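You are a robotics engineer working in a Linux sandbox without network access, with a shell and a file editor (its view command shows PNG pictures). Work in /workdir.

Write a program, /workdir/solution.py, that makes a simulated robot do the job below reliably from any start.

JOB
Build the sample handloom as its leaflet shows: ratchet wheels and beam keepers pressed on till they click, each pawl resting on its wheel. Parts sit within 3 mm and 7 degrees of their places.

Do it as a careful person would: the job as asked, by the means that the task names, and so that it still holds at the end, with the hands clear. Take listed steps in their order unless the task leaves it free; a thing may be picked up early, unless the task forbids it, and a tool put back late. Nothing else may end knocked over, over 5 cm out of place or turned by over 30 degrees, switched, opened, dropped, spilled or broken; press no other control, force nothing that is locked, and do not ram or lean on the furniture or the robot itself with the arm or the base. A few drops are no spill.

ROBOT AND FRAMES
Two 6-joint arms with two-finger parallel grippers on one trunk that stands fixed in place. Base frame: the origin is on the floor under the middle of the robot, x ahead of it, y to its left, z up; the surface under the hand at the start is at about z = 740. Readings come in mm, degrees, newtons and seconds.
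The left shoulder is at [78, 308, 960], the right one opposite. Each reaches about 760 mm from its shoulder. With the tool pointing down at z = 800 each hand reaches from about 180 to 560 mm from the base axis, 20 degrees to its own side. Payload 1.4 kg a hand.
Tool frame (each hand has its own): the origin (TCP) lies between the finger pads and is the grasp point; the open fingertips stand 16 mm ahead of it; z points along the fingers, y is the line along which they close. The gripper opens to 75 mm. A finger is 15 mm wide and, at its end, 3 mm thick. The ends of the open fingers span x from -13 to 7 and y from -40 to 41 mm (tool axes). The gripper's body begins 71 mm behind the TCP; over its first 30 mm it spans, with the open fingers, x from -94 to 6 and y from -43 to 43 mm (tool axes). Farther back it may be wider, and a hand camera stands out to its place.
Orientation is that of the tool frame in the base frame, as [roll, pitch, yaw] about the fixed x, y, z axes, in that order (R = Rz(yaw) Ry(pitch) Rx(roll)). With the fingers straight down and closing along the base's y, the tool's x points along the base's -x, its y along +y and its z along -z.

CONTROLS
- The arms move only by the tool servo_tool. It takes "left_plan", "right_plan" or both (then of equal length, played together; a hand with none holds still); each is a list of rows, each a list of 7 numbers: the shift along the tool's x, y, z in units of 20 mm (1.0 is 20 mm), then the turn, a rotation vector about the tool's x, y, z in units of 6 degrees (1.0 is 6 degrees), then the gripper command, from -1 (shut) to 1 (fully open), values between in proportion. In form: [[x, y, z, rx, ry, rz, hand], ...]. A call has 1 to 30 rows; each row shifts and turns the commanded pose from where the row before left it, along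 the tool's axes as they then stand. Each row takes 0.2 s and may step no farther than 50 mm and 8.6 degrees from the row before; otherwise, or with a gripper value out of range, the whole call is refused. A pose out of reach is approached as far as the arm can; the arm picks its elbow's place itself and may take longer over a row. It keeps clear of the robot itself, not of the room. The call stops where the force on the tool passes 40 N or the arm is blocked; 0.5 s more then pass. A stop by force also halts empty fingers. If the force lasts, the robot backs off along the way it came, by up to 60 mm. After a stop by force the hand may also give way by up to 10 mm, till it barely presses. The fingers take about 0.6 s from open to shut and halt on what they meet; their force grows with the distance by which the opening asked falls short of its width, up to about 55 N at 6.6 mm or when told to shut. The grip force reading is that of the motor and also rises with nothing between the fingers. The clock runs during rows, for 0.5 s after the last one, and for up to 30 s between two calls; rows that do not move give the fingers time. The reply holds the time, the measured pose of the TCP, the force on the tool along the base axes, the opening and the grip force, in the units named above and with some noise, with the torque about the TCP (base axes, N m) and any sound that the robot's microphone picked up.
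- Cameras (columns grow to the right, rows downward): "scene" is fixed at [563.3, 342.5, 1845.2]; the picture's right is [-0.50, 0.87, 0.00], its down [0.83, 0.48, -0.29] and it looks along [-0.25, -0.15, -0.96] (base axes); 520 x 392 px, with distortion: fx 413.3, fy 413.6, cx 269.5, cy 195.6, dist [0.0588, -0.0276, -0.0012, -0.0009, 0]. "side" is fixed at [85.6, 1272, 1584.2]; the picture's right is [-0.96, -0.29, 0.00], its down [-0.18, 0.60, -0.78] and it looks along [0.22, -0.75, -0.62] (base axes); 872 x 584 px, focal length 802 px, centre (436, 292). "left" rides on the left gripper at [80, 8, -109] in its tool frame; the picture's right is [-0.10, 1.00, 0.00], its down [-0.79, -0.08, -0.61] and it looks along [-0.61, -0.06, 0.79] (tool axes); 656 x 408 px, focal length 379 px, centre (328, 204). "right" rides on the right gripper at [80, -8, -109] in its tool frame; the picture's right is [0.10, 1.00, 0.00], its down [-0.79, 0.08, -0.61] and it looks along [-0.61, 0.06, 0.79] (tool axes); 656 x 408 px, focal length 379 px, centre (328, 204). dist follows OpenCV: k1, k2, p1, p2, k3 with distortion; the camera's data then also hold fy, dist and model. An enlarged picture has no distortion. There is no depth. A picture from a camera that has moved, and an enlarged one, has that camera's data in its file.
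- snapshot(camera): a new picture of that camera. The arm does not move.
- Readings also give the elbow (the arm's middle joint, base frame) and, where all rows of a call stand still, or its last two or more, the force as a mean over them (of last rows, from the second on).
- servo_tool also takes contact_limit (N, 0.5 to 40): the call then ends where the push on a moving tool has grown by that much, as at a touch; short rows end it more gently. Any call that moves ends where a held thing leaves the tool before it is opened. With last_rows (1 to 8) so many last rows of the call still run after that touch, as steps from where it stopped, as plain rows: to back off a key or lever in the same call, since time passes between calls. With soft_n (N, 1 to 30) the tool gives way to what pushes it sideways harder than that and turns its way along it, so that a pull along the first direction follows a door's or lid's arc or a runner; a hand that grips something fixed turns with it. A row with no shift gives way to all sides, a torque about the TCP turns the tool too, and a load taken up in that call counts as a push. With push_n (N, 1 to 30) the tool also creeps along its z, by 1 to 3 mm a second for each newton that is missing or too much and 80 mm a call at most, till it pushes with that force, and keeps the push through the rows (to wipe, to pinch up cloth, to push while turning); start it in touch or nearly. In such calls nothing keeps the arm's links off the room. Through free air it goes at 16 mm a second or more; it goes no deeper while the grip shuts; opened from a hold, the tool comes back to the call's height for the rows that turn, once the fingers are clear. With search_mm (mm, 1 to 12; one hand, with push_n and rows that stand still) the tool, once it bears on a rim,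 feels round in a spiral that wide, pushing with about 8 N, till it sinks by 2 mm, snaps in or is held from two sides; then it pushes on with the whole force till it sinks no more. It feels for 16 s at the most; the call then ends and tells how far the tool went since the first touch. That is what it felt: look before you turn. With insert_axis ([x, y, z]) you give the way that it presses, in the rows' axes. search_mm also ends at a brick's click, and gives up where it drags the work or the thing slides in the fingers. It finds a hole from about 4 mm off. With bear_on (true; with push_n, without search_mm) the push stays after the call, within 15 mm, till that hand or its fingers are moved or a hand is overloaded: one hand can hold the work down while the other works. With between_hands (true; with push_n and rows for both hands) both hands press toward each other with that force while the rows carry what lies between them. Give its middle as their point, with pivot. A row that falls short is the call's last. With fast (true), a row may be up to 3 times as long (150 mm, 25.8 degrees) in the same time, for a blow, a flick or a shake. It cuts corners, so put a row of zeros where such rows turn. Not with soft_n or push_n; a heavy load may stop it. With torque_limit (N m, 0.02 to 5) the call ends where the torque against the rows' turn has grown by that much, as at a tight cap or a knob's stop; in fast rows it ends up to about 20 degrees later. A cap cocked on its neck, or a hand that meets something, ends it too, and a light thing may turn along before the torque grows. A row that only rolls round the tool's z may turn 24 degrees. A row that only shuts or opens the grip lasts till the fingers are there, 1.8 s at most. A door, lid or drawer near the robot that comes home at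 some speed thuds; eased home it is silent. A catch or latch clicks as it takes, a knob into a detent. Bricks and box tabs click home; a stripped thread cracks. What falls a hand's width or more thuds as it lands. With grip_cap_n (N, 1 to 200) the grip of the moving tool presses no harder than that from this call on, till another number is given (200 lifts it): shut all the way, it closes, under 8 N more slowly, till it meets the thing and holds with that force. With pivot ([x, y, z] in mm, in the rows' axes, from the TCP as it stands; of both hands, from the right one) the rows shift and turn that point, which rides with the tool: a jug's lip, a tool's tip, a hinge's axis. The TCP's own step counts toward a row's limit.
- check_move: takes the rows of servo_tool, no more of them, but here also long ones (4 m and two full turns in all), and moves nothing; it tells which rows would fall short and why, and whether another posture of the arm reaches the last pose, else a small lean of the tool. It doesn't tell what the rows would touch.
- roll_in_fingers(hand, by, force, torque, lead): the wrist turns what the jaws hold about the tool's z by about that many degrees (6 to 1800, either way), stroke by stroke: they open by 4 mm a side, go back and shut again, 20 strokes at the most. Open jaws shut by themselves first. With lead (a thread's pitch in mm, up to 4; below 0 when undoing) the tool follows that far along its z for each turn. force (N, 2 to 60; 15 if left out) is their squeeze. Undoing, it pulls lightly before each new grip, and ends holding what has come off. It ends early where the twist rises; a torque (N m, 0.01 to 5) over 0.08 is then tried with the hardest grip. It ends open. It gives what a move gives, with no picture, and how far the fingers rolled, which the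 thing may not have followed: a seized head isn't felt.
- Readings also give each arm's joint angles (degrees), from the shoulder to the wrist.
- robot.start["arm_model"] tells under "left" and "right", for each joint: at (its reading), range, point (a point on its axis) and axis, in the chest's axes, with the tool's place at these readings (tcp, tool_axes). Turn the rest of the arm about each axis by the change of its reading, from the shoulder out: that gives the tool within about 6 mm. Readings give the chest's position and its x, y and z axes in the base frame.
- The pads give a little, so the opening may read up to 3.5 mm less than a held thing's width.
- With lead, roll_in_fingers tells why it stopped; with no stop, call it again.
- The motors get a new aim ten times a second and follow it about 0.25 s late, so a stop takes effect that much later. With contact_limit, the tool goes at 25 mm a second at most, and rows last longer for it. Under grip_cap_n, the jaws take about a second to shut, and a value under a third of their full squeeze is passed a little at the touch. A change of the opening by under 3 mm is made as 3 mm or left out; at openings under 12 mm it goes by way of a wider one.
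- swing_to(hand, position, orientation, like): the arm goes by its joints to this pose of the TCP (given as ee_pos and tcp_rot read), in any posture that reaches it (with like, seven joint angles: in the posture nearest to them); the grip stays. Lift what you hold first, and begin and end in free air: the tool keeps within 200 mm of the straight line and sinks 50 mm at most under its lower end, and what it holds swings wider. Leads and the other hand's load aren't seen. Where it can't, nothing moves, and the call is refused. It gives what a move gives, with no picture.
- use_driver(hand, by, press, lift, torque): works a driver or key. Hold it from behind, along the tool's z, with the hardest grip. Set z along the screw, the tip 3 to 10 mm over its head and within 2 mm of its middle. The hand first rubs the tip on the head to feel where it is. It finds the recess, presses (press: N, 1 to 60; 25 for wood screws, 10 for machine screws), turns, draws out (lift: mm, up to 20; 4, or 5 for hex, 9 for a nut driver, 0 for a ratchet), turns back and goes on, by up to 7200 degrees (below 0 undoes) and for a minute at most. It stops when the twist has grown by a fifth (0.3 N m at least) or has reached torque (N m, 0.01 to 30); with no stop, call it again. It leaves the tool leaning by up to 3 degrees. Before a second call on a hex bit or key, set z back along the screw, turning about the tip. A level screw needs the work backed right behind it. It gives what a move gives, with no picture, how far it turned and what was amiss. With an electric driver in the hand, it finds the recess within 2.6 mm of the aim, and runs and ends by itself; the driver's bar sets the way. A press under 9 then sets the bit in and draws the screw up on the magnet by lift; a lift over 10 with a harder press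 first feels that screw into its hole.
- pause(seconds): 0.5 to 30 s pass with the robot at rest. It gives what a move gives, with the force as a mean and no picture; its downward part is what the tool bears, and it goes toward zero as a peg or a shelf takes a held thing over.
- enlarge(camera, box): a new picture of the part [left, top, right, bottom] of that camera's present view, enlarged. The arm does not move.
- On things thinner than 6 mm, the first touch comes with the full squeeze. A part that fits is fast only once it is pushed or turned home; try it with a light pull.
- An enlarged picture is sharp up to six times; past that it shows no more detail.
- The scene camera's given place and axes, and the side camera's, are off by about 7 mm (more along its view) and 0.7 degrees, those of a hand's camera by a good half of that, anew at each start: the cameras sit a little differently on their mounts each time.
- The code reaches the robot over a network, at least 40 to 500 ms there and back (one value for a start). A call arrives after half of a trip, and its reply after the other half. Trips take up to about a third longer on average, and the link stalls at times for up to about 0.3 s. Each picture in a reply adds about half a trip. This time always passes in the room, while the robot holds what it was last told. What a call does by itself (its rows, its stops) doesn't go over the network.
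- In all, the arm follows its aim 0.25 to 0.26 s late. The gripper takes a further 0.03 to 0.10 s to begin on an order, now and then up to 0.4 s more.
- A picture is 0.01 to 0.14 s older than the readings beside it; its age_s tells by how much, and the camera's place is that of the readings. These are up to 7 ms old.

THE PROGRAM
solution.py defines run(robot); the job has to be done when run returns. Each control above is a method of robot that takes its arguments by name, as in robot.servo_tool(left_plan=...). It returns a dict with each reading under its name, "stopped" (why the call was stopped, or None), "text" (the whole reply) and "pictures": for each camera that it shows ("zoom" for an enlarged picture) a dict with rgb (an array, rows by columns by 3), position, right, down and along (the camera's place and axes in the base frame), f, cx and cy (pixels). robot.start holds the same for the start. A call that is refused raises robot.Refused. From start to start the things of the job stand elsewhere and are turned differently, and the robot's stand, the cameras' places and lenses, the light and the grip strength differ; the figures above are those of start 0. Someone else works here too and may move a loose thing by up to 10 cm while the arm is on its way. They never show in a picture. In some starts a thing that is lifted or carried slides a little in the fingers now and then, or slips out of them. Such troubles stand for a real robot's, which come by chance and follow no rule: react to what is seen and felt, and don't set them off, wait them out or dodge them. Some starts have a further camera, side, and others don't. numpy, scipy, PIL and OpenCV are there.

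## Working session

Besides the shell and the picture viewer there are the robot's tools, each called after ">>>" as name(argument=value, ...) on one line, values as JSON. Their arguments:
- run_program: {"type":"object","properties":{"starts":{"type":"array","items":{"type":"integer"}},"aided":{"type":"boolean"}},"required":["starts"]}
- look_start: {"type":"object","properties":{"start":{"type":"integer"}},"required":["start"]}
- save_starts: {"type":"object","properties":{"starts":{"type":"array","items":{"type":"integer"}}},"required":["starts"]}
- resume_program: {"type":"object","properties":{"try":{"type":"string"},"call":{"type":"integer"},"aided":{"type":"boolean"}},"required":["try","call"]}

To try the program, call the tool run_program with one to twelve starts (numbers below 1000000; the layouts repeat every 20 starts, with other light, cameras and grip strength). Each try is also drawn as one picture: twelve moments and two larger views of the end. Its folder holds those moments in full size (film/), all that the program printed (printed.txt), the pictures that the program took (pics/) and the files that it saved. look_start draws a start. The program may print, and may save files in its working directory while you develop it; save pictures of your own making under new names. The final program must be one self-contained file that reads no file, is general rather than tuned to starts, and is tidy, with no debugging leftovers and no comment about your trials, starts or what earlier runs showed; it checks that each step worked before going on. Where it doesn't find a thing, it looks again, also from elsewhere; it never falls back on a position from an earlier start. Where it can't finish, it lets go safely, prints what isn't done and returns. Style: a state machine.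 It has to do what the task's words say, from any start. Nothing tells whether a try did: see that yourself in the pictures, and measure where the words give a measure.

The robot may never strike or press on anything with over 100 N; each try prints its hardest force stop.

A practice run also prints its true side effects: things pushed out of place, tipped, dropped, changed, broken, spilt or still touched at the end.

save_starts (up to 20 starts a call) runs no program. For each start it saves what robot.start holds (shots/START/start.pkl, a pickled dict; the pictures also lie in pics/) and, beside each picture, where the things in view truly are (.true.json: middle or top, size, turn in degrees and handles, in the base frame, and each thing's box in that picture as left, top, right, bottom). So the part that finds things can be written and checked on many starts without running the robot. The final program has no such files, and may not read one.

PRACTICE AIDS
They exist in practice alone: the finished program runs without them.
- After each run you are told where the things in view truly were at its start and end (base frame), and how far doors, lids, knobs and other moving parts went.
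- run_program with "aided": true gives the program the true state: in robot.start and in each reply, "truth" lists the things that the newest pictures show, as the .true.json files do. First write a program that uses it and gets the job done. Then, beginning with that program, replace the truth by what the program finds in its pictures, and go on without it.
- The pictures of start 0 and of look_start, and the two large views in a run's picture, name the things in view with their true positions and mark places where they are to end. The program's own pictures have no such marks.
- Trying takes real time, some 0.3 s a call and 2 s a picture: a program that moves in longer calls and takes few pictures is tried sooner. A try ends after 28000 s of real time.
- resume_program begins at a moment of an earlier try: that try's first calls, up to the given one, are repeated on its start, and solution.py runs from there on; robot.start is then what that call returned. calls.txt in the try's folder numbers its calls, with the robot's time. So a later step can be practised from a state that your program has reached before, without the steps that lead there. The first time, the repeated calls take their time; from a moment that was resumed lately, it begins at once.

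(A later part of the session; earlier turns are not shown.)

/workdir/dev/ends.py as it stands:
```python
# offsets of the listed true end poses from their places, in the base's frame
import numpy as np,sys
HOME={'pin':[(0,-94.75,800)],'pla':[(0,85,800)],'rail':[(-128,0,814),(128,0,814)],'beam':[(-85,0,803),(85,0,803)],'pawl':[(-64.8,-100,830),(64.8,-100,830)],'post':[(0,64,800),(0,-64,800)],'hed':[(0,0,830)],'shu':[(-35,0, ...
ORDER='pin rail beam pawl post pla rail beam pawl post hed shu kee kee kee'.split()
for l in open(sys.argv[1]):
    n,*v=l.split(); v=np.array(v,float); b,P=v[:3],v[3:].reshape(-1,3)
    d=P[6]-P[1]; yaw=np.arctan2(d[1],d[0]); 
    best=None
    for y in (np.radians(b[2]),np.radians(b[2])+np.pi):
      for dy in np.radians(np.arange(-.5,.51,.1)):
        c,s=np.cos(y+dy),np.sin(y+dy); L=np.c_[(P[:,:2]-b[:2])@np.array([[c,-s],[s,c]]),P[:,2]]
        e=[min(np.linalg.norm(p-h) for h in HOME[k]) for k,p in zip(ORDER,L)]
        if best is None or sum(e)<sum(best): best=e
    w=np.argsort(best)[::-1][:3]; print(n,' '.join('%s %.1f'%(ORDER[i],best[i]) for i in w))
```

>>> run_program(starts=[200,203,204,205,208,209,211,212,213,214,216,218])

```text
start 200: the program ran to its end; ended at 2266 s after 1542 calls; force stops 0; side effects: none; picture: runs/058_start200/film.png
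truly, at the start (base frame, mm): loom base middle [345.0, 172.0, 751.0], turned -89.0 degrees; pinned loom side middle [328.0, 560.0, 801.0], turned 3.0 degrees; cross rail middle [330.0, 512.0, 771.0], turned 3.0 degrees; cloth beam middle [358.0, -59.0, 772.0], turned -93.0 degrees; pawl middle [380.0, -223.0, 751.0], turned -3.0 degrees; heddle post middle [215.0, 397.0, 804.0], turned -87.0 degrees; plain loom side middle [325.0, 614.0, 801.0], turned 3.0 degrees; cross rail middle [333.0, 470.0, 771.0], turned 3.0 degrees; warp beam middle [355.0, -123.0, 772.0], turned -93.0 degrees; pawl middle [458.0, -227.0, 751.0], turned -3.0 degrees; heddle post middle [459.0, 411.0, 804.0], turned -87.0 degrees; heddle middle [335.0, 428.0, 794.0], turned 3.0 degrees; sample shuttle middle [352.0, -171.0, 755.0], turned -93.0 degrees; beam keeper middle [201.0, -278.0, 760.0], turned 171.0 degrees; beam keeper middle [312.0, -267.0, 764.0], turned -3.0 degrees; beam keeper middle [356.0, -289.0, 765.0], turned -3.0 degrees
truly, at the end (base frame, mm): loom base middle [346.0, 172.0, 751.0], turned -89.0 degrees; pinned loom side middle [251.0, 171.0, 800.0], turned -89.0 degrees; cross rail middle [344.0, 300.0, 814.0], turned 1.0 degrees; cloth beam middle [345.0, 257.0, 803.0], turned -89.0 degrees; pawl middle [243.0, 236.0, 831.0], turned 91.0 degrees; heddle post middle [410.0, 173.0, 800.0], turned -89.0 degrees; plain loom side middle [431.0, 173.0, 800.0], turned -89.0 degrees; cross rail middle [348.0, 44.0, 814.0], turned 1.0 degrees; warp beam middle [348.0, 87.0, 803.0], turned -89.0 degrees; pawl middle [246.0, 106.0, 831.0], turned -89.0 degrees; heddle post middle [282.0, 171.0, 800.0], turned 91.0 degrees; heddle middle [346.0, 172.0, 830.0], turned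 1.0 degrees; sample shuttle middle [347.0, 207.0, 851.0], turned -89.0 degrees; beam keeper middle [260.0, 256.0, 826.0], turned 91.0 degrees; beam keeper middle [263.0, 86.0, 826.0], turned 91.0 degrees; beam keeper middle [430.0, 258.0, 826.0], turned -89.0 degrees
Setback: the keeper is not where it was.
Setback: the keeper is not where it was.
The loom is built.

start 203: the program ran to its end; ended at 2366 s after 1708 calls; force stops 0; side effects: none; picture: runs/058_start203/film.png
truly, at the start (base frame, mm): loom base middle [343.0, 245.0, 751.0], turned -175.0 degrees; pinned loom side middle [336.0, 660.0, 801.0], turned -9.0 degrees; cross rail middle [328.0, 612.0, 771.0], turned -9.0 degrees; cloth beam middle [375.0, 45.0, 772.0], turned -98.0 degrees; pawl middle [384.0, -120.0, 751.0], turned -8.0 degrees; heddle post middle [190.0, 526.0, 804.0], turned -99.0 degrees; plain loom side middle [345.0, 713.0, 801.0], turned -9.0 degrees; cross rail middle [321.0, 571.0, 771.0], turned -9.0 degrees; warp beam middle [367.0, -18.0, 772.0], turned -98.0 degrees; pawl middle [462.0, -130.0, 751.0], turned -8.0 degrees; heddle post middle [431.0, 486.0, 804.0], turned -99.0 degrees; heddle middle [314.0, 530.0, 794.0], turned -9.0 degrees; sample shuttle middle [360.0, -66.0, 755.0], turned -98.0 degrees; beam keeper middle [243.0, -149.0, 764.0], turned -8.0 degrees; beam keeper middle [313.0, -158.0, 764.0], turned -8.0 degrees; beam keeper middle [382.0, -168.0, 764.0], turned -8.0 degrees
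truly, at the end (base frame, mm): loom base middle [342.0, 248.0, 751.0], turned -176.0 degrees; pinned loom side middle [349.0, 153.0, 800.0], turned 4.0 degrees; cross rail middle [214.0, 239.0, 814.0], turned -86.0 degrees; cloth beam middle [257.0, 242.0, 803.0], turned 4.0 degrees; pawl middle [284.0, 142.0, 830.0], turned -176.0 degrees; heddle post middle [337.0, 312.0, 800.0], turned 4.0 degrees; plain loom side middle [336.0, 333.0, 800.0], turned 4.0 degrees; cross rail middle [470.0, 257.0, 814.0], turned 94.0 degrees; warp beam middle [427.0, 254.0, 803.0], turned 4.0 degrees; pawl middle [414.0, 153.0, 830.0], turned 4.0 degrees; heddle post middle [347.0, 185.0, 800.0], turned -176.0 degrees; heddle middle [342.0, 249.0, 830.0], turned -86.0 degrees; sample shuttle middle [307.0, 246.0, 851.0], turned -176.0 degrees; beam keeper middle [263.0, 157.0, 826.0], turned 3.0 degrees; beam keeper middle [433.0, 169.0, 826.0], turned 4.0 degrees; beam keeper middle [252.0, 327.0, 826.0], turned -176.0 degrees
Setback: the keeper is not where it was.
Setback: the fingers missed the keeper.
The loom is built.

start 204: the program ran to its end; ended at 2121 s after 1525 calls; force stops 0; side effects: none; picture: runs/058_start204/film.png
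truly, at the start (base frame, mm): loom base middle [420.0, 212.0, 751.0], turned -89.0 degrees; pinned loom side middle [393.0, 600.0, 801.0], turned -5.0 degrees; cross rail middle [389.0, 552.0, 771.0], turned -5.0 degrees; cloth beam middle [389.0, -33.0, 772.0], turned -88.0 degrees; pawl middle [427.0, -194.0, 751.0], turned 2.0 degrees; heddle post middle [259.0, 454.0, 804.0], turned -95.0 degrees; plain loom side middle [397.0, 653.0, 801.0], turned -5.0 degrees; cross rail middle [386.0, 510.0, 771.0], turned -5.0 degrees; warp beam middle [392.0, -97.0, 772.0], turned -88.0 degrees; pawl middle [505.0, -190.0, 751.0], turned 2.0 degrees; heddle post middle [502.0, 434.0, 804.0], turned -95.0 degrees; heddle middle [382.0, 468.0, 794.0], turned -5.0 degrees; sample shuttle middle [393.0, -145.0, 755.0], turned -88.0 degrees; beam keeper middle [293.0, -247.0, 764.0], turned 2.0 degrees; beam keeper middle [363.0, -244.0, 764.0], turned 2.0 degrees; beam keeper middle [433.0, -241.0, 764.0], turned 2.0 degrees
truly, at the end (base frame, mm): loom base middle [421.0, 212.0, 751.0], turned -88.0 degrees; pinned loom side middle [325.0, 209.0, 800.0], turned -88.0 degrees; cross rail middle [417.0, 339.0, 814.0], turned 1.0 degrees; cloth beam middle [419.0, 296.0, 803.0], turned -89.0 degrees; pawl middle [318.0, 274.0, 831.0], turned 91.0 degrees; heddle post middle [485.0, 213.0, 800.0], turned -89.0 degrees; plain loom side middle [505.0, 214.0, 800.0], turned -88.0 degrees; cross rail middle [423.0, 84.0, 814.0], turned 1.0 degrees; warp beam middle [423.0, 126.0, 803.0], turned -89.0 degrees; pawl middle [322.0, 144.0, 830.0], turned -88.0 degrees; heddle post middle [357.0, 210.0, 800.0], turned 92.0 degrees; heddle middle [421.0, 211.0, 830.0], turned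 1.0 degrees; sample shuttle middle [420.0, 247.0, 851.0], turned -89.0 degrees; beam keeper middle [333.0, 294.0, 826.0], turned 91.0 degrees; beam keeper middle [338.0, 124.0, 826.0], turned 92.0 degrees; beam keeper middle [503.0, 299.0, 826.0], turned 92.0 degrees
The loom is built.

start 205: the program ran to its end; ended at 2347 s after 1481 calls; force stops 0; side effects: none; picture: runs/058_start205/film.png
truly, at the start (base frame, mm): loom base middle [482.0, 307.0, 751.0], turned -89.0 degrees; pinned loom side middle [438.0, 687.0, 801.0], turned 2.0 degrees; cross rail middle [440.0, 639.0, 771.0], turned 2.0 degrees; cloth beam middle [423.0, 69.0, 772.0], turned -92.0 degrees; pawl middle [447.0, -94.0, 751.0], turned -2.0 degrees; heddle post middle [322.0, 527.0, 804.0], turned -88.0 degrees; plain loom side middle [436.0, 741.0, 801.0], turned 2.0 degrees; cross rail middle [441.0, 597.0, 771.0], turned 2.0 degrees; warp beam middle [421.0, 5.0, 772.0], turned -92.0 degrees; pawl middle [525.0, -96.0, 751.0], turned -2.0 degrees; heddle post middle [565.0, 535.0, 804.0], turned -88.0 degrees; heddle middle [443.0, 555.0, 794.0], turned 2.0 degrees; sample shuttle middle [418.0, -42.0, 755.0], turned -92.0 degrees; beam keeper middle [310.0, -137.0, 764.0], turned -2.0 degrees; beam keeper middle [380.0, -139.0, 764.0], turned -2.0 degrees; beam keeper middle [450.0, -142.0, 764.0], turned -2.0 degrees
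truly, at the end (base frame, mm): loom base middle [389.0, 306.0, 751.0], turned -89.0 degrees; pinned loom side middle [294.0, 306.0, 800.0], turned -89.0 degrees; cross rail middle [387.0, 434.0, 814.0], turned 1.0 degrees; cloth beam middle [388.0, 391.0, 803.0], turned -89.0 degrees; pawl middle [286.0, 370.0, 831.0], turned 91.0 degrees; heddle post middle [453.0, 307.0, 800.0], turned -89.0 degrees; plain loom side middle [474.0, 308.0, 800.0], turned -89.0 degrees; cross rail middle [390.0, 179.0, 814.0], turned 1.0 degrees; warp beam middle [390.0, 221.0, 803.0], turned -89.0 degrees; pawl middle [289.0, 240.0, 831.0], turned -89.0 degrees; heddle post middle [325.0, 305.0, 800.0], turned 91.0 degrees; heddle middle [388.0, 306.0, 830.0], turned 1.0 degrees; sample shuttle middle [389.0, 342.0, 851.0], turned -89.0 degrees; beam keeper middle [303.0, 391.0, 826.0], turned 90.0 degrees; beam keeper middle [305.0, 221.0, 826.0], turned -89.0 degrees; beam keeper middle [473.0, 393.0, 826.0], turned -89.0 degrees
The loom is built.

start 208: the program ran to its end; ended at 1935 s after 1399 calls; force stops 0; side effects: none; picture: runs/058_start208/film.png
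truly, at the start (base frame, mm): loom base middle [413.0, 201.0, 751.0], turned -174.0 degrees; pinned loom side middle [352.0, 565.0, 801.0], turned 1.0 degrees; cross rail middle [353.0, 517.0, 771.0], turned 1.0 degrees; cloth beam middle [370.0, -25.0, 772.0], turned -92.0 degrees; pawl middle [395.0, -188.0, 751.0], turned -2.0 degrees; heddle post middle [233.0, 406.0, 804.0], turned -89.0 degrees; plain loom side middle [350.0, 619.0, 801.0], turned 1.0 degrees; cross rail middle [354.0, 475.0, 771.0], turned 1.0 degrees; warp beam middle [368.0, -89.0, 772.0], turned -92.0 degrees; pawl middle [473.0, -190.0, 751.0], turned -2.0 degrees; heddle post middle [477.0, 412.0, 804.0], turned -89.0 degrees; heddle middle [355.0, 433.0, 794.0], turned 1.0 degrees; sample shuttle middle [366.0, -137.0, 755.0], turned -92.0 degrees; beam keeper middle [258.0, -231.0, 764.0], turned -2.0 degrees; beam keeper middle [328.0, -234.0, 764.0], turned -2.0 degrees; beam keeper middle [560.0, -247.0, 747.0], turned -93.0 degrees
truly, at the end (base frame, mm): loom base middle [413.0, 202.0, 751.0], turned -174.0 degrees; pinned loom side middle [422.0, 107.0, 800.0], turned 6.0 degrees; cross rail middle [286.0, 188.0, 814.0], turned -84.0 degrees; cloth beam middle [328.0, 194.0, 803.0], turned 5.0 degrees; pawl middle [358.0, 93.0, 830.0], turned -174.0 degrees; heddle post middle [407.0, 265.0, 800.0], turned 6.0 degrees; plain loom side middle [405.0, 286.0, 800.0], turned 6.0 degrees; cross rail middle [540.0, 214.0, 814.0], turned 96.0 degrees; warp beam middle [498.0, 211.0, 803.0], turned 5.0 degrees; pawl middle [488.0, 108.0, 830.0], turned 6.0 degrees; heddle post middle [419.0, 138.0, 800.0], turned -174.0 degrees; heddle middle [413.0, 202.0, 830.0], turned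 -85.0 degrees; sample shuttle middle [378.0, 199.0, 851.0], turned -174.0 degrees; beam keeper middle [337.0, 108.0, 826.0], turned 6.0 degrees; beam keeper middle [506.0, 126.0, 826.0], turned 6.0 degrees; beam keeper middle [320.0, 278.0, 826.0], turned -174.0 degrees
Setback: the keeper is not where it was.
The loom is built.

start 209: the program ran to its end; ended at 2717 s after 1639 calls; force stops 0; side effects: none; picture: runs/058_start209/film.png
truly, at the start (base frame, mm): loom base middle [421.0, 214.0, 751.0], turned -86.0 degrees; pinned loom side middle [387.0, 605.0, 801.0], turned -3.0 degrees; cross rail middle [385.0, 557.0, 771.0], turned -3.0 degrees; cloth beam middle [421.0, -21.0, 772.0], turned -90.0 degrees; pawl middle [452.0, -183.0, 751.0], turned 0.0 degrees; heddle post middle [258.0, 454.0, 804.0], turned -93.0 degrees; plain loom side middle [389.0, 659.0, 801.0], turned -3.0 degrees; cross rail middle [383.0, 515.0, 771.0], turned -3.0 degrees; warp beam middle [421.0, -85.0, 772.0], turned -90.0 degrees; pawl middle [530.0, -183.0, 751.0], turned 0.0 degrees; heddle post middle [502.0, 443.0, 804.0], turned -93.0 degrees; heddle middle [381.0, 473.0, 794.0], turned -3.0 degrees; sample shuttle middle [421.0, -133.0, 755.0], turned -90.0 degrees; beam keeper middle [316.0, -232.0, 764.0], turned 0.0 degrees; beam keeper middle [287.0, -86.0, 753.0], turned -46.0 degrees; beam keeper middle [456.0, -231.0, 764.0], turned 0.0 degrees
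truly, at the end (base frame, mm): loom base middle [422.0, 215.0, 751.0], turned -86.0 degrees; pinned loom side middle [327.0, 208.0, 800.0], turned -86.0 degrees; cross rail middle [413.0, 342.0, 814.0], turned 4.0 degrees; cloth beam middle [417.0, 300.0, 803.0], turned -86.0 degrees; pawl middle [316.0, 273.0, 831.0], turned 94.0 degrees; heddle post middle [486.0, 219.0, 800.0], turned -86.0 degrees; plain loom side middle [507.0, 221.0, 800.0], turned -86.0 degrees; cross rail middle [431.0, 87.0, 814.0], turned 4.0 degrees; warp beam middle [429.0, 130.0, 803.0], turned -86.0 degrees; pawl middle [327.0, 143.0, 830.0], turned -86.0 degrees; heddle post middle [359.0, 210.0, 800.0], turned 94.0 degrees; heddle middle [423.0, 214.0, 830.0], turned 4.0 degrees; sample shuttle middle [421.0, 250.0, 851.0], turned -86.0 degrees; beam keeper middle [331.0, 294.0, 826.0], turned -86.0 degrees; beam keeper middle [343.0, 124.0, 826.0], turned 94.0 degrees; beam keeper middle [501.0, 306.0, 826.0], turned -86.0 degrees
Setback: the keeper is not where it was.
Setback: the keeper is not where it was.
The loom is built.

start 211: the program ran to its end; ended at 2745 s after 1666 calls; force stops 0; side effects: none; picture: runs/058_start211/film.png
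truly, at the start (base frame, mm): loom base middle [536.0, 208.0, 751.0], turned -88.0 degrees; pinned loom side middle [462.0, 611.0, 801.0], turned 10.0 degrees; cross rail middle [470.0, 564.0, 771.0], turned 10.0 degrees; cloth beam middle [483.0, -12.0, 772.0], turned -90.0 degrees; pawl middle [513.0, -174.0, 751.0], turned 0.0 degrees; heddle post middle [368.0, 437.0, 804.0], turned -80.0 degrees; plain loom side middle [453.0, 665.0, 801.0], turned 10.0 degrees; cross rail middle [477.0, 523.0, 771.0], turned 10.0 degrees; warp beam middle [482.0, -76.0, 772.0], turned -90.0 degrees; pawl middle [591.0, -174.0, 751.0], turned 0.0 degrees; heddle post middle [609.0, 478.0, 804.0], turned -80.0 degrees; heddle middle [484.0, 481.0, 794.0], turned 10.0 degrees; sample shuttle middle [482.0, -124.0, 755.0], turned -90.0 degrees; beam keeper middle [377.0, -222.0, 764.0], turned 0.0 degrees; beam keeper middle [447.0, -222.0, 764.0], turned 0.0 degrees; beam keeper middle [629.0, -237.0, 760.0], turned 93.0 degrees
truly, at the end (base frame, mm): loom base middle [419.0, 206.0, 751.0], turned -88.0 degrees; pinned loom side middle [324.0, 203.0, 800.0], turned -88.0 degrees; cross rail middle [413.0, 335.0, 814.0], turned 3.0 degrees; cloth beam middle [416.0, 291.0, 803.0], turned -88.0 degrees; pawl middle [315.0, 268.0, 831.0], turned 92.0 degrees; heddle post middle [483.0, 209.0, 800.0], turned -88.0 degrees; plain loom side middle [504.0, 210.0, 800.0], turned -88.0 degrees; cross rail middle [424.0, 79.0, 814.0], turned 3.0 degrees; warp beam middle [423.0, 122.0, 803.0], turned -88.0 degrees; pawl middle [322.0, 138.0, 831.0], turned -88.0 degrees; heddle post middle [355.0, 203.0, 800.0], turned 92.0 degrees; heddle middle [418.0, 206.0, 830.0], turned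 2.0 degrees; sample shuttle middle [419.0, 242.0, 851.0], turned -88.0 degrees; beam keeper middle [331.0, 288.0, 826.0], turned 92.0 degrees; beam keeper middle [338.0, 118.0, 826.0], turned 92.0 degrees; beam keeper middle [500.0, 295.0, 826.0], turned 93.0 degrees
Setback: the keeper is not where it was.
Setback: the keeper is not where it was.
Setback: the left arm was stopped: stopped in row 6 (left hand): the held thing left the tool; the commanded pose is now the measured one.
The loom is built.

start 212: the program ran to its end; ended at 2487 s after 1506 calls; force stops 1, the hardest at 43 N; side effects: none; picture: runs/058_start212/film.png
truly, at the start (base frame, mm): loom base middle [341.0, 250.0, 751.0], turned -178.0 degrees; pinned loom side middle [305.0, 628.0, 801.0], turned 4.0 degrees; cross rail middle [308.0, 581.0, 771.0], turned 4.0 degrees; cloth beam middle [356.0, 41.0, 772.0], turned -93.0 degrees; pawl middle [378.0, -122.0, 751.0], turned -3.0 degrees; heddle post middle [193.0, 465.0, 804.0], turned -86.0 degrees; plain loom side middle [301.0, 682.0, 801.0], turned 4.0 degrees; cross rail middle [310.0, 539.0, 771.0], turned 4.0 degrees; warp beam middle [353.0, -22.0, 772.0], turned -93.0 degrees; pawl middle [456.0, -126.0, 751.0], turned -3.0 degrees; heddle post middle [436.0, 480.0, 804.0], turned -86.0 degrees; heddle middle [313.0, 497.0, 794.0], turned 4.0 degrees; sample shuttle middle [350.0, -70.0, 755.0], turned -93.0 degrees; beam keeper middle [212.0, -51.0, 753.0], turned -176.0 degrees; beam keeper middle [309.0, -166.0, 764.0], turned -3.0 degrees; beam keeper middle [379.0, -170.0, 764.0], turned -3.0 degrees
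truly, at the end (base frame, mm): loom base middle [341.0, 251.0, 751.0], turned -178.0 degrees; pinned loom side middle [344.0, 155.0, 800.0], turned 2.0 degrees; cross rail middle [213.0, 245.0, 814.0], turned -88.0 degrees; cloth beam middle [256.0, 248.0, 803.0], turned 2.0 degrees; pawl middle [279.0, 147.0, 830.0], turned -178.0 degrees; heddle post middle [339.0, 314.0, 800.0], turned 2.0 degrees; plain loom side middle [337.0, 335.0, 800.0], turned 2.0 degrees; cross rail middle [468.0, 255.0, 814.0], turned 92.0 degrees; warp beam middle [425.0, 254.0, 803.0], turned 2.0 degrees; pawl middle [409.0, 152.0, 830.0], turned 2.0 degrees; heddle post middle [344.0, 186.0, 800.0], turned -178.0 degrees; heddle middle [342.0, 250.0, 830.0], turned 92.0 degrees; sample shuttle middle [306.0, 249.0, 851.0], turned -178.0 degrees; beam keeper middle [259.0, 162.0, 826.0], turned -178.0 degrees; beam keeper middle [429.0, 169.0, 826.0], turned 2.0 degrees; beam keeper middle [252.0, 332.0, 826.0], turned -178.0 degrees
Setback: the left arm was stopped: stopped in row 4 (left hand): the held thing left the tool; the commanded pose is now the measured one.
Setback: the keeper is not where it was.
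Setback: the left arm was stopped: stopped in row 4 (left hand): the held thing left the tool; the commanded pose is now the measured one.
Setback: the left arm was stopped: stopped in row 1 (left hand): the force on the tool passed its limit at 43 N (the readings are from after the stop); the commanded pose is now the measured one.
The loom is built.

start 213: the program ran to its end; ended at 2392 s after 1606 calls; force stops 0; side effects: none; picture: runs/058_start213/film.png
truly, at the start (base frame, mm): loom base middle [418.0, 177.0, 751.0], turned -88.0 degrees; pinned loom side middle [455.0, 554.0, 801.0], turned 1.0 degrees; cross rail middle [456.0, 506.0, 771.0], turned 1.0 degrees; cloth beam middle [405.0, -57.0, 772.0], turned -88.0 degrees; pawl middle [443.0, -217.0, 751.0], turned 2.0 degrees; heddle post middle [335.0, 397.0, 804.0], turned -89.0 degrees; plain loom side middle [455.0, 608.0, 801.0], turned 1.0 degrees; cross rail middle [456.0, 464.0, 771.0], turned 1.0 degrees; warp beam middle [408.0, -121.0, 772.0], turned -88.0 degrees; pawl middle [520.0, -214.0, 751.0], turned 2.0 degrees; heddle post middle [579.0, 399.0, 804.0], turned -89.0 degrees; heddle middle [457.0, 422.0, 794.0], turned 1.0 degrees; sample shuttle middle [409.0, -169.0, 755.0], turned -88.0 degrees; beam keeper middle [309.0, -271.0, 764.0], turned 2.0 degrees; beam keeper middle [379.0, -268.0, 764.0], turned 2.0 degrees; beam keeper middle [449.0, -265.0, 764.0], turned 2.0 degrees
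truly, at the end (base frame, mm): loom base middle [419.0, 177.0, 751.0], turned -88.0 degrees; pinned loom side middle [324.0, 174.0, 800.0], turned -88.0 degrees; cross rail middle [415.0, 304.0, 814.0], turned 2.0 degrees; cloth beam middle [417.0, 261.0, 803.0], turned -88.0 degrees; pawl middle [316.0, 238.0, 831.0], turned 92.0 degrees; heddle post middle [483.0, 179.0, 800.0], turned -88.0 degrees; plain loom side middle [504.0, 179.0, 800.0], turned -88.0 degrees; cross rail middle [422.0, 48.0, 814.0], turned 2.0 degrees; warp beam middle [422.0, 91.0, 803.0], turned -88.0 degrees; pawl middle [321.0, 108.0, 831.0], turned -88.0 degrees; heddle post middle [355.0, 175.0, 800.0], turned 92.0 degrees; heddle middle [420.0, 176.0, 830.0], turned 2.0 degrees; sample shuttle middle [419.0, 211.0, 851.0], turned -88.0 degrees; beam keeper middle [331.0, 259.0, 826.0], turned 92.0 degrees; beam keeper middle [336.0, 89.0, 826.0], turned 92.0 degrees; beam keeper middle [501.0, 264.0, 826.0], turned 92.0 degrees
Setback: the keeper is not where it was.
Setback: the keeper is not where it was.
The loom is built.

start 214: the program ran to its end; ended at 2325 s after 1627 calls; force stops 0; side effects: none; picture: runs/058_start214/film.png
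truly, at the start (base frame, mm): loom base middle [421.0, 236.0, 751.0], turned 166.0 degrees; pinned loom side middle [419.0, 654.0, 801.0], turned 2.0 degrees; cross rail middle [421.0, 606.0, 771.0], turned 2.0 degrees; cloth beam middle [414.0, 28.0, 772.0], turned -85.0 degrees; pawl middle [458.0, -131.0, 751.0], turned 5.0 degrees; heddle post middle [303.0, 494.0, 804.0], turned -88.0 degrees; plain loom side middle [417.0, 708.0, 801.0], turned 2.0 degrees; cross rail middle [422.0, 564.0, 771.0], turned 2.0 degrees; warp beam middle [419.0, -36.0, 772.0], turned -85.0 degrees; pawl middle [535.0, -124.0, 751.0], turned 5.0 degrees; heddle post middle [546.0, 502.0, 804.0], turned -88.0 degrees; heddle middle [424.0, 522.0, 794.0], turned 2.0 degrees; sample shuttle middle [423.0, -84.0, 755.0], turned -85.0 degrees; beam keeper middle [326.0, -190.0, 764.0], turned 5.0 degrees; beam keeper middle [283.0, -7.0, 753.0], turned 18.0 degrees; beam keeper middle [465.0, -178.0, 764.0], turned 5.0 degrees
truly, at the end (base frame, mm): loom base middle [394.0, 235.0, 751.0], turned 179.0 degrees; pinned loom side middle [392.0, 140.0, 800.0], turned -1.0 degrees; cross rail middle [265.0, 237.0, 814.0], turned -91.0 degrees; cloth beam middle [309.0, 237.0, 803.0], turned -1.0 degrees; pawl middle [326.0, 135.0, 831.0], turned 179.0 degrees; heddle post middle [395.0, 298.0, 800.0], turned -1.0 degrees; plain loom side middle [395.0, 320.0, 800.0], turned -1.0 degrees; cross rail middle [521.0, 232.0, 814.0], turned 89.0 degrees; warp beam middle [478.0, 234.0, 803.0], turned -1.0 degrees; pawl middle [456.0, 132.0, 830.0], turned -1.0 degrees; heddle post middle [392.0, 170.0, 800.0], turned 179.0 degrees; heddle middle [393.0, 235.0, 830.0], turned -91.0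 degrees; sample shuttle middle [358.0, 236.0, 851.0], turned 179.0 degrees; beam keeper middle [307.0, 151.0, 826.0], turned 177.0 degrees; beam keeper middle [477.0, 148.0, 826.0], turned 179.0 degrees; beam keeper middle [310.0, 321.0, 826.0], turned -1.0 degrees
Setback: the pinned side is not where it was.
Setback: the keeper is not where it was.
The loom is built.

start 216: the program ran to its end; ended at 2383 s after 1512 calls; force stops 0; side effects: none; picture: runs/058_start216/film.png
truly, at the start (base frame, mm): loom base middle [490.0, 195.0, 751.0], turned -12.0 degrees; pinned loom side middle [498.0, 578.0, 801.0], turned -6.0 degrees; cross rail middle [493.0, 530.0, 771.0], turned -6.0 degrees; cloth beam middle [467.0, -21.0, 772.0], turned -90.0 degrees; pawl middle [496.0, -183.0, 751.0], turned 0.0 degrees; heddle post middle [360.0, 436.0, 804.0], turned -96.0 degrees; plain loom side middle [503.0, 632.0, 801.0], turned -6.0 degrees; cross rail middle [488.0, 489.0, 771.0], turned -6.0 degrees; warp beam middle [466.0, -85.0, 772.0], turned -90.0 degrees; pawl middle [574.0, -183.0, 751.0], turned 0.0 degrees; heddle post middle [603.0, 410.0, 804.0], turned -96.0 degrees; heddle middle [484.0, 447.0, 794.0], turned -6.0 degrees; sample shuttle middle [466.0, -133.0, 755.0], turned -90.0 degrees; beam keeper middle [360.0, -230.0, 764.0], turned 0.0 degrees; beam keeper middle [430.0, -231.0, 764.0], turned 0.0 degrees; beam keeper middle [339.0, -64.0, 753.0], turned -30.0 degrees
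truly, at the end (base frame, mm): loom base middle [420.0, 198.0, 751.0], turned 4.0 degrees; pinned loom side middle [426.0, 103.0, 800.0], turned 4.0 degrees; cross rail middle [292.0, 188.0, 814.0], turned -86.0 degrees; cloth beam middle [334.0, 192.0, 803.0], turned 4.0 degrees; pawl middle [362.0, 92.0, 830.0], turned -176.0 degrees; heddle post middle [416.0, 261.0, 800.0], turned 4.0 degrees; plain loom side middle [414.0, 282.0, 800.0], turned 4.0 degrees; cross rail middle [548.0, 206.0, 814.0], turned 94.0 degrees; warp beam middle [505.0, 204.0, 803.0], turned 4.0 degrees; pawl middle [492.0, 101.0, 830.0], turned 4.0 degrees; heddle post middle [425.0, 133.0, 800.0], turned -176.0 degrees; heddle middle [420.0, 197.0, 830.0], turned -86.0 degrees; sample shuttle middle [385.0, 194.0, 851.0], turned -176.0 degrees; beam keeper middle [341.0, 106.0, 826.0], turned 3.0 degrees; beam keeper middle [510.0, 119.0, 826.0], turned 4.0 degrees; beam keeper middle [329.0, 276.0, 826.0], turned -175.0 degrees
Setback: the keeper is not where it was.
The loom is built.

start 218: the program ran to its end; ended at 2591 s after 1478 calls; force stops 0; side effects: none; picture: runs/058_start218/film.png
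truly, at the start (base frame, mm): loom base middle [333.0, 317.0, 751.0], turned -83.0 degrees; pinned loom side middle [360.0, 712.0, 801.0], turned -2.0 degrees; cross rail middle [359.0, 664.0, 771.0], turned -2.0 degrees; cloth beam middle [329.0, 85.0, 772.0], turned -88.0 degrees; pawl middle [365.0, -76.0, 751.0], turned 2.0 degrees; heddle post middle [234.0, 559.0, 804.0], turned -92.0 degrees; plain loom side middle [362.0, 766.0, 801.0], turned -2.0 degrees; cross rail middle [358.0, 622.0, 771.0], turned -2.0 degrees; warp beam middle [331.0, 21.0, 772.0], turned -88.0 degrees; pawl middle [442.0, -74.0, 751.0], turned 2.0 degrees; heddle post middle [478.0, 552.0, 804.0], turned -92.0 degrees; heddle middle [356.0, 580.0, 794.0], turned -2.0 degrees; sample shuttle middle [332.0, -27.0, 755.0], turned -88.0 degrees; beam keeper middle [198.0, -139.0, 759.0], turned 0.0 degrees; beam keeper middle [300.0, -126.0, 764.0], turned 2.0 degrees; beam keeper middle [370.0, -124.0, 764.0], turned 2.0 degrees
truly, at the end (base frame, mm): loom base middle [332.0, 317.0, 751.0], turned -83.0 degrees; pinned loom side middle [426.0, 329.0, 800.0], turned 97.0 degrees; cross rail middle [348.0, 190.0, 814.0], turned 7.0 degrees; cloth beam middle [342.0, 233.0, 803.0], turned -83.0 degrees; pawl middle [440.0, 265.0, 830.0], turned -83.0 degrees; heddle post middle [268.0, 309.0, 800.0], turned 97.0 degrees; plain loom side middle [248.0, 307.0, 800.0], turned 97.0 degrees; cross rail middle [317.0, 444.0, 814.0], turned 7.0 degrees; warp beam middle [321.0, 402.0, 803.0], turned -83.0 degrees; pawl middle [423.0, 394.0, 831.0], turned 97.0 degrees; heddle post middle [395.0, 324.0, 800.0], turned -83.0 degrees; heddle middle [331.0, 316.0, 830.0], turned 7.0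 degrees; sample shuttle middle [337.0, 282.0, 851.0], turned -83.0 degrees; beam keeper middle [427.0, 243.0, 826.0], turned 97.0 degrees; beam keeper middle [406.0, 412.0, 826.0], turned 97.0 degrees; beam keeper middle [258.0, 222.0, 826.0], turned -83.0 degrees
Setback: the keeper is not where it was.
The loom is built.
```

```bash
cd /workdir && cmp solution.py final_a.py && cmp solution.py runs/058_start212/solution.py && echo same && cat > dev/e058.txt <<'E'
200 346 172 -89 251 171 800 344 300 814 345 257 803 243 236 831 410 173 800 431 173 800 348 44 814 348 87 803 246 106 831 282 171 800 346 172 830 347 207 851 260 256 826 263 86 826 430 258 826
203 342 248 -176 349 153 800 214 239 814 257 242 803 284 142 830 337 312 800 336 333 800 470 257 814 427 254 803 414 153 830 347 185 800 342 249 830 307 246 851 263 157 826 433 169 826 252 327 826
204 421 212 -88 325 209 800 417 339 814 419 296 803 318 274 831 485 213 800 505 214 800 423 84 814 423 126 803 322 144 830 357 210 800 421 211 830 420 247 851 333 294 826 338 124 826 503 299 826
205 389 306 -89 294 306 800 387 434 814 388 391 803 286 370 831 453 307 800 474 308 800 390 179 814 390 221 803 289 240 831 325 305 800 388 306 830 389 342 851 303 391 826 305 221 826 473 393 826
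208 413 202 -174 422 107 800 286 188 814 328 194 803 358 93 830 407 265 800 405 286 800 540 214 814 498 211 803 488 108 830 419 138 800 413 202 830 378 199 851 337 108 826 506 126 826 320 278 826
209 422 215 -86 327 208 800 413 342 814 417 300 803 316 273 831 486 219 800 507 221 800 431 87 814 429 130 803 327 143 830 359 210 800 423 214 830 421 250 851 331 294 826 343 124 826 501 306 826
211 419 206 -88 324 203 800 413 335 814 416 291 803 315 268 831 483 209 800 504 210 800 424 79 814 423 122 803 322 138 831 355 203 800 418 206 830 419 242 851 331 288 826 338 118 826 500 295 826
212 341 251 -178 344 155 800 213 245 814 256 248 803 279 147 830 339 314 800 337 335 800 468 255 814 425 254 803 409 152 830 344 186 800 342 250 830 306 249 851 259 162 826 429 169 826 252 332 826
213 419 177 -88 324 174 800 415 304 814 417 261 803 316 238 831 483 179 800 504 179 800 422 48 814 422 91 803 321 108 831 355 175 800 420 176 830 419 211 851 331 259 826 336 89 826 501 264 826
214 394 235 179 392 140 800 265 237 814 309 237 803 326 135 831 395 298 800 395 320 800 521 232 814 478 234 803 456 132 830 392 170 800 393 235 830 358 236 851 307 151 826 477 148 826 310 321 826
216 420 198 4 426 103 800 292 188 814 334 192 803 362 92 830 416 261 800 414 282 800 548 206 814 505 204 803 492 101 830 425 133 800 420 197 830 385 194 851 341 106 826 510 119 826 329 276 826
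218 332 317 -83 426 329 800 348 190 814 342 233 803 440 265 830 268 309 800 248 307 800 317 444 814 321 402 803 423 394 831 395 324 800 331 316 830 337 282 851 427 243 826 406 412 826 258 222 826
E
python3 dev/ends.py dev/e058.txt; head -c 900 runs/058_start212/calls.txt; echo; for d in runs/058_start*; do echo "${d##*start}: $(grep -ciE 'snap|click' $d/calls.txt) $(grep -ciE 'thud' $d/calls.txt)"; done | tr '\n' ';'; ls runs/058_start212/pics | tail -8; grep -nE 'stopp|left the tool|limit' runs/058_start212/calls.txt | cut -c1-220 | head
```

```text
same
200 pawl 2.4 shu 1.5 pawl 1.4
203 pawl 1.7 hed 1.0 post 0.9
204 pawl 1.6 rail 1.6 pin 1.3
205 pawl 2.5 pawl 1.3 pin 1.2
208 pawl 3.1 rail 1.3 pawl 1.1
209 pawl 2.0 shu 1.5 hed 1.4
211 pawl 2.2 shu 1.8 pawl 1.4
212 pawl 1.9 pawl 1.5 hed 1.4
213 pawl 1.6 pawl 1.5 shu 1.5
214 pawl 2.0 pawl 1.8 beam 1.3
216 pawl 1.8 pawl 1.8 shu 1.6
218 hed 1.4 pawl 1.1 post 1.0
1 1.5 s servo_tool
2 4.9 s servo_tool
3 6.7 s servo_tool
4 10.7 s servo_tool
5 10.9 s enlarge
6 13.3 s enlarge
7 13.7 s enlarge
8 15.9 s enlarge
9 16.2 s enlarge
10 17.3 s enlarge
11 17.7 s enlarge
12 19.0 s enlarge
13 19.3 s enlarge
14 19.7 s enlarge
15 20.0 s enlarge
16 20.4 s enlarge
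17 23.7 s servo_tool
18 24.0 s snapshot
19 27.0 s servo_tool
20 27.2 s snapshot
21 30.6 s servo_tool
22 30.9 s snapshot
23 33.4 s servo_tool
24 33.7 s snapshot
25 37.2 s servo_tool
26 37.4 s snapshot
27 39.9 s servo_tool
28 40.2 s snapshot
29 44.3 s servo_tool
30 49.7 s servo_tool
31 49.9 s snapshot
32 52.8 s servo_tool
33 53.0 s snapshot
34 55.6 s servo_tool
35 55.9 s snapshot
36 59.7 s servo_tool
37 60.0 s snapshot
38 62.7 s servo_tool
39 63.0 s snapshot
40 66.5 s servo_tool
41 66.8 s snapshot
42 72.3 s servo_tool
43 96.4 s servo_tool
44 99.8 s servo_tool
45 100.0 s snapshot
46 102.1 s servo_tool
47 103
200: 173 0;203: 167 0;204: 164 0;205: 166 0;208: 163 0;209: 188 0;211: 185 0;212: 184 0;213: 177 0;214: 179 0;216: 174 0;218: 171 0;977_left.json
977_left.png
994_left.json
994_left.png
995_zoom.json
995_zoom.png
998_left.json
998_left.png
```

View /workdir/runs/058_start212/film.png

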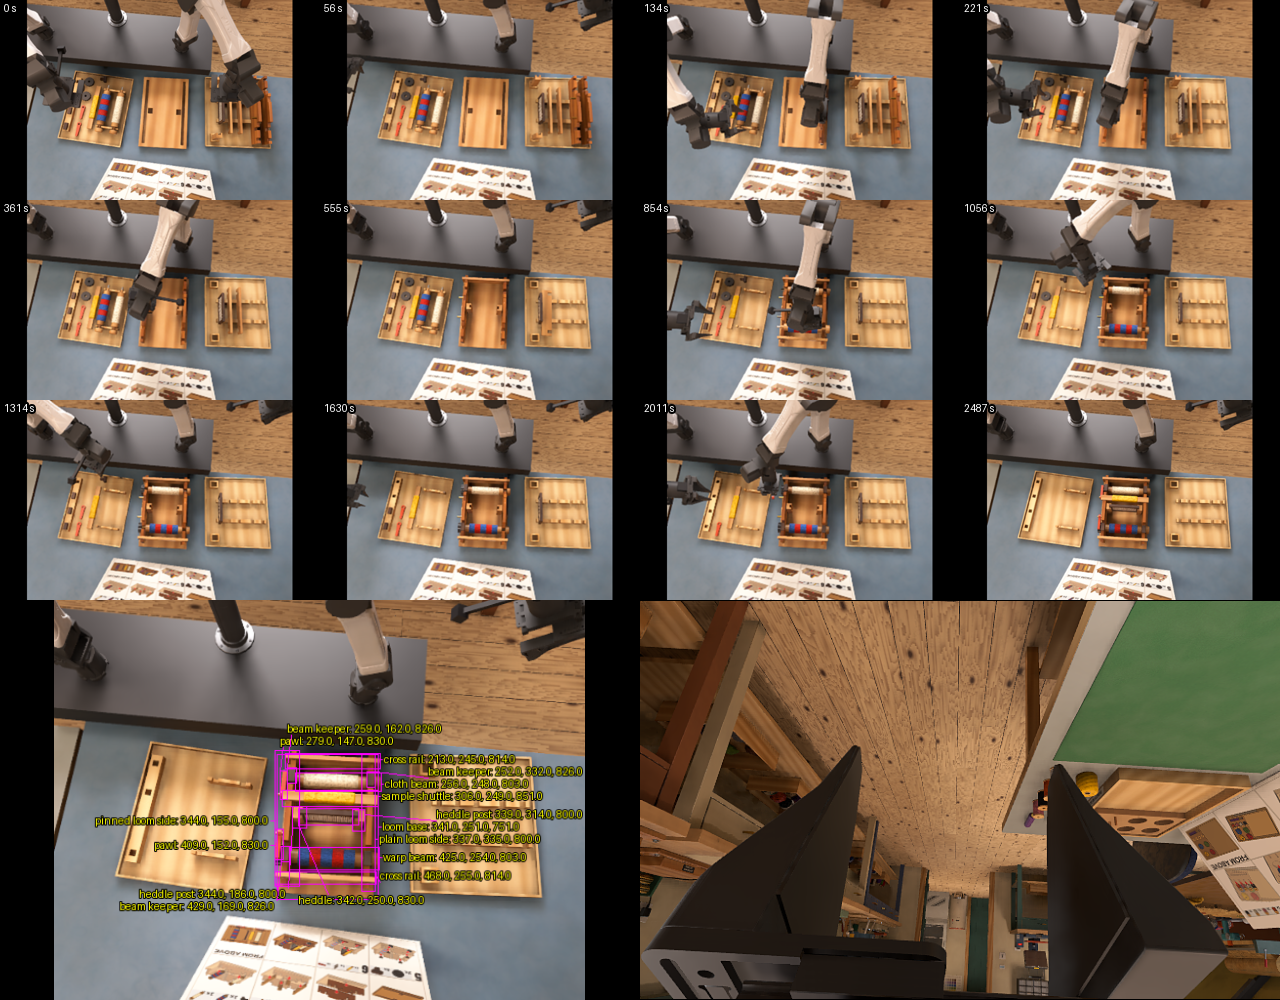

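```bash
cd /workdir && cmp solution.py final_a.py && wc -l solution.py && ls runs/058_start208 runs/058_start208/film && ls runs/058_start208/pics | tail -20 && python3 dev/ends.py dev/e058.txt
```

```text
2785 solution.py
runs/058_start208:
calls.txt
film
film.png
pics
printed.txt
solution.py

runs/058_start208/film:
00_0s.png
01_52s.png
02_125s.png
03_200s.png
04_308s.png
05_475s.png
06_659s.png
07_862s.png
08_1069s.png
09_1326s.png
10_1634s.png
11_1935s.png
922_zoom.json
922_zoom.png
925_right.json
925_right.png
939_right.json
939_right.png
941_right.json
941_right.png
944_left.json
944_left.png
953_left.json
953_left.png
957_left.json
957_left.png
963_left.json
963_left.png
964_zoom.json
964_zoom.png
965_zoom.json
965_zoom.png
200 pawl 2.4 shu 1.5 pawl 1.4
203 pawl 1.7 hed 1.0 post 0.9
204 pawl 1.6 rail 1.6 pin 1.3
205 pawl 2.5 pawl 1.3 pin 1.2
208 pawl 3.1 rail 1.3 pawl 1.1
209 pawl 2.0 shu 1.5 hed 1.4
211 pawl 2.2 shu 1.8 pawl 1.4
212 pawl 1.9 pawl 1.5 hed 1.4
213 pawl 1.6 pawl 1.5 shu 1.5
214 pawl 2.0 pawl 1.8 beam 1.3
216 pawl 1.8 pawl 1.8 shu 1.6
218 hed 1.4 pawl 1.1 post 1.0
```

```bash
cd /workdir && cat dev/ends.py && grep -n "pawl" -i dev/e058.txt | head -60 && ls start0 start0/pics
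```

```text
# offsets of the listed true end poses from their places, in the base's frame
import numpy as np,sys
HOME={'pin':[(0,-94.75,800)],'pla':[(0,85,800)],'rail':[(-128,0,814),(128,0,814)],'beam':[(-85,0,803),(85,0,803)],'pawl':[(-64.8,-100,830),(64.8,-100,830)],'post':[(0,64,800),(0,-64,800)],'hed':[(0,0,830)],'shu':[(-35,0,851)],'kee':[(s*85,t*85,826) for s in(-1,1) for t in(-1,1)]}
ORDER='pin rail beam pawl post pla rail beam pawl post hed shu kee kee kee'.split()
for l in open(sys.argv[1]):
    n,*v=l.split(); v=np.array(v,float); b,P=v[:3],v[3:].reshape(-1,3)
    d=P[6]-P[1]; yaw=np.arctan2(d[1],d[0]); 
    best=None
    for y in (np.radians(b[2]),np.radians(b[2])+np.pi):
      for dy in np.radians(np.arange(-.5,.51,.1)):
        c,s=np.cos(y+dy),np.sin(y+dy); L=np.c_[(P[:,:2]-b[:2])@np.array([[c,-s],[s,c]]),P[:,2]]
        e=[min(np.linalg.norm(p-h) for h in HOME[k]) for k,p in zip(ORDER,L)]
        if best is None or sum(e)<sum(best): best=e
    w=np.argsort(best)[::-1][:3]; print(n,' '.join('%s %.1f'%(ORDER[i],best[i]) for i in w))
start0:
pics

start0/pics:
000_left.json
000_left.png
000_right.json
000_right.png
000_scene.json
000_scene.png
000_side.json
000_side.png
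```

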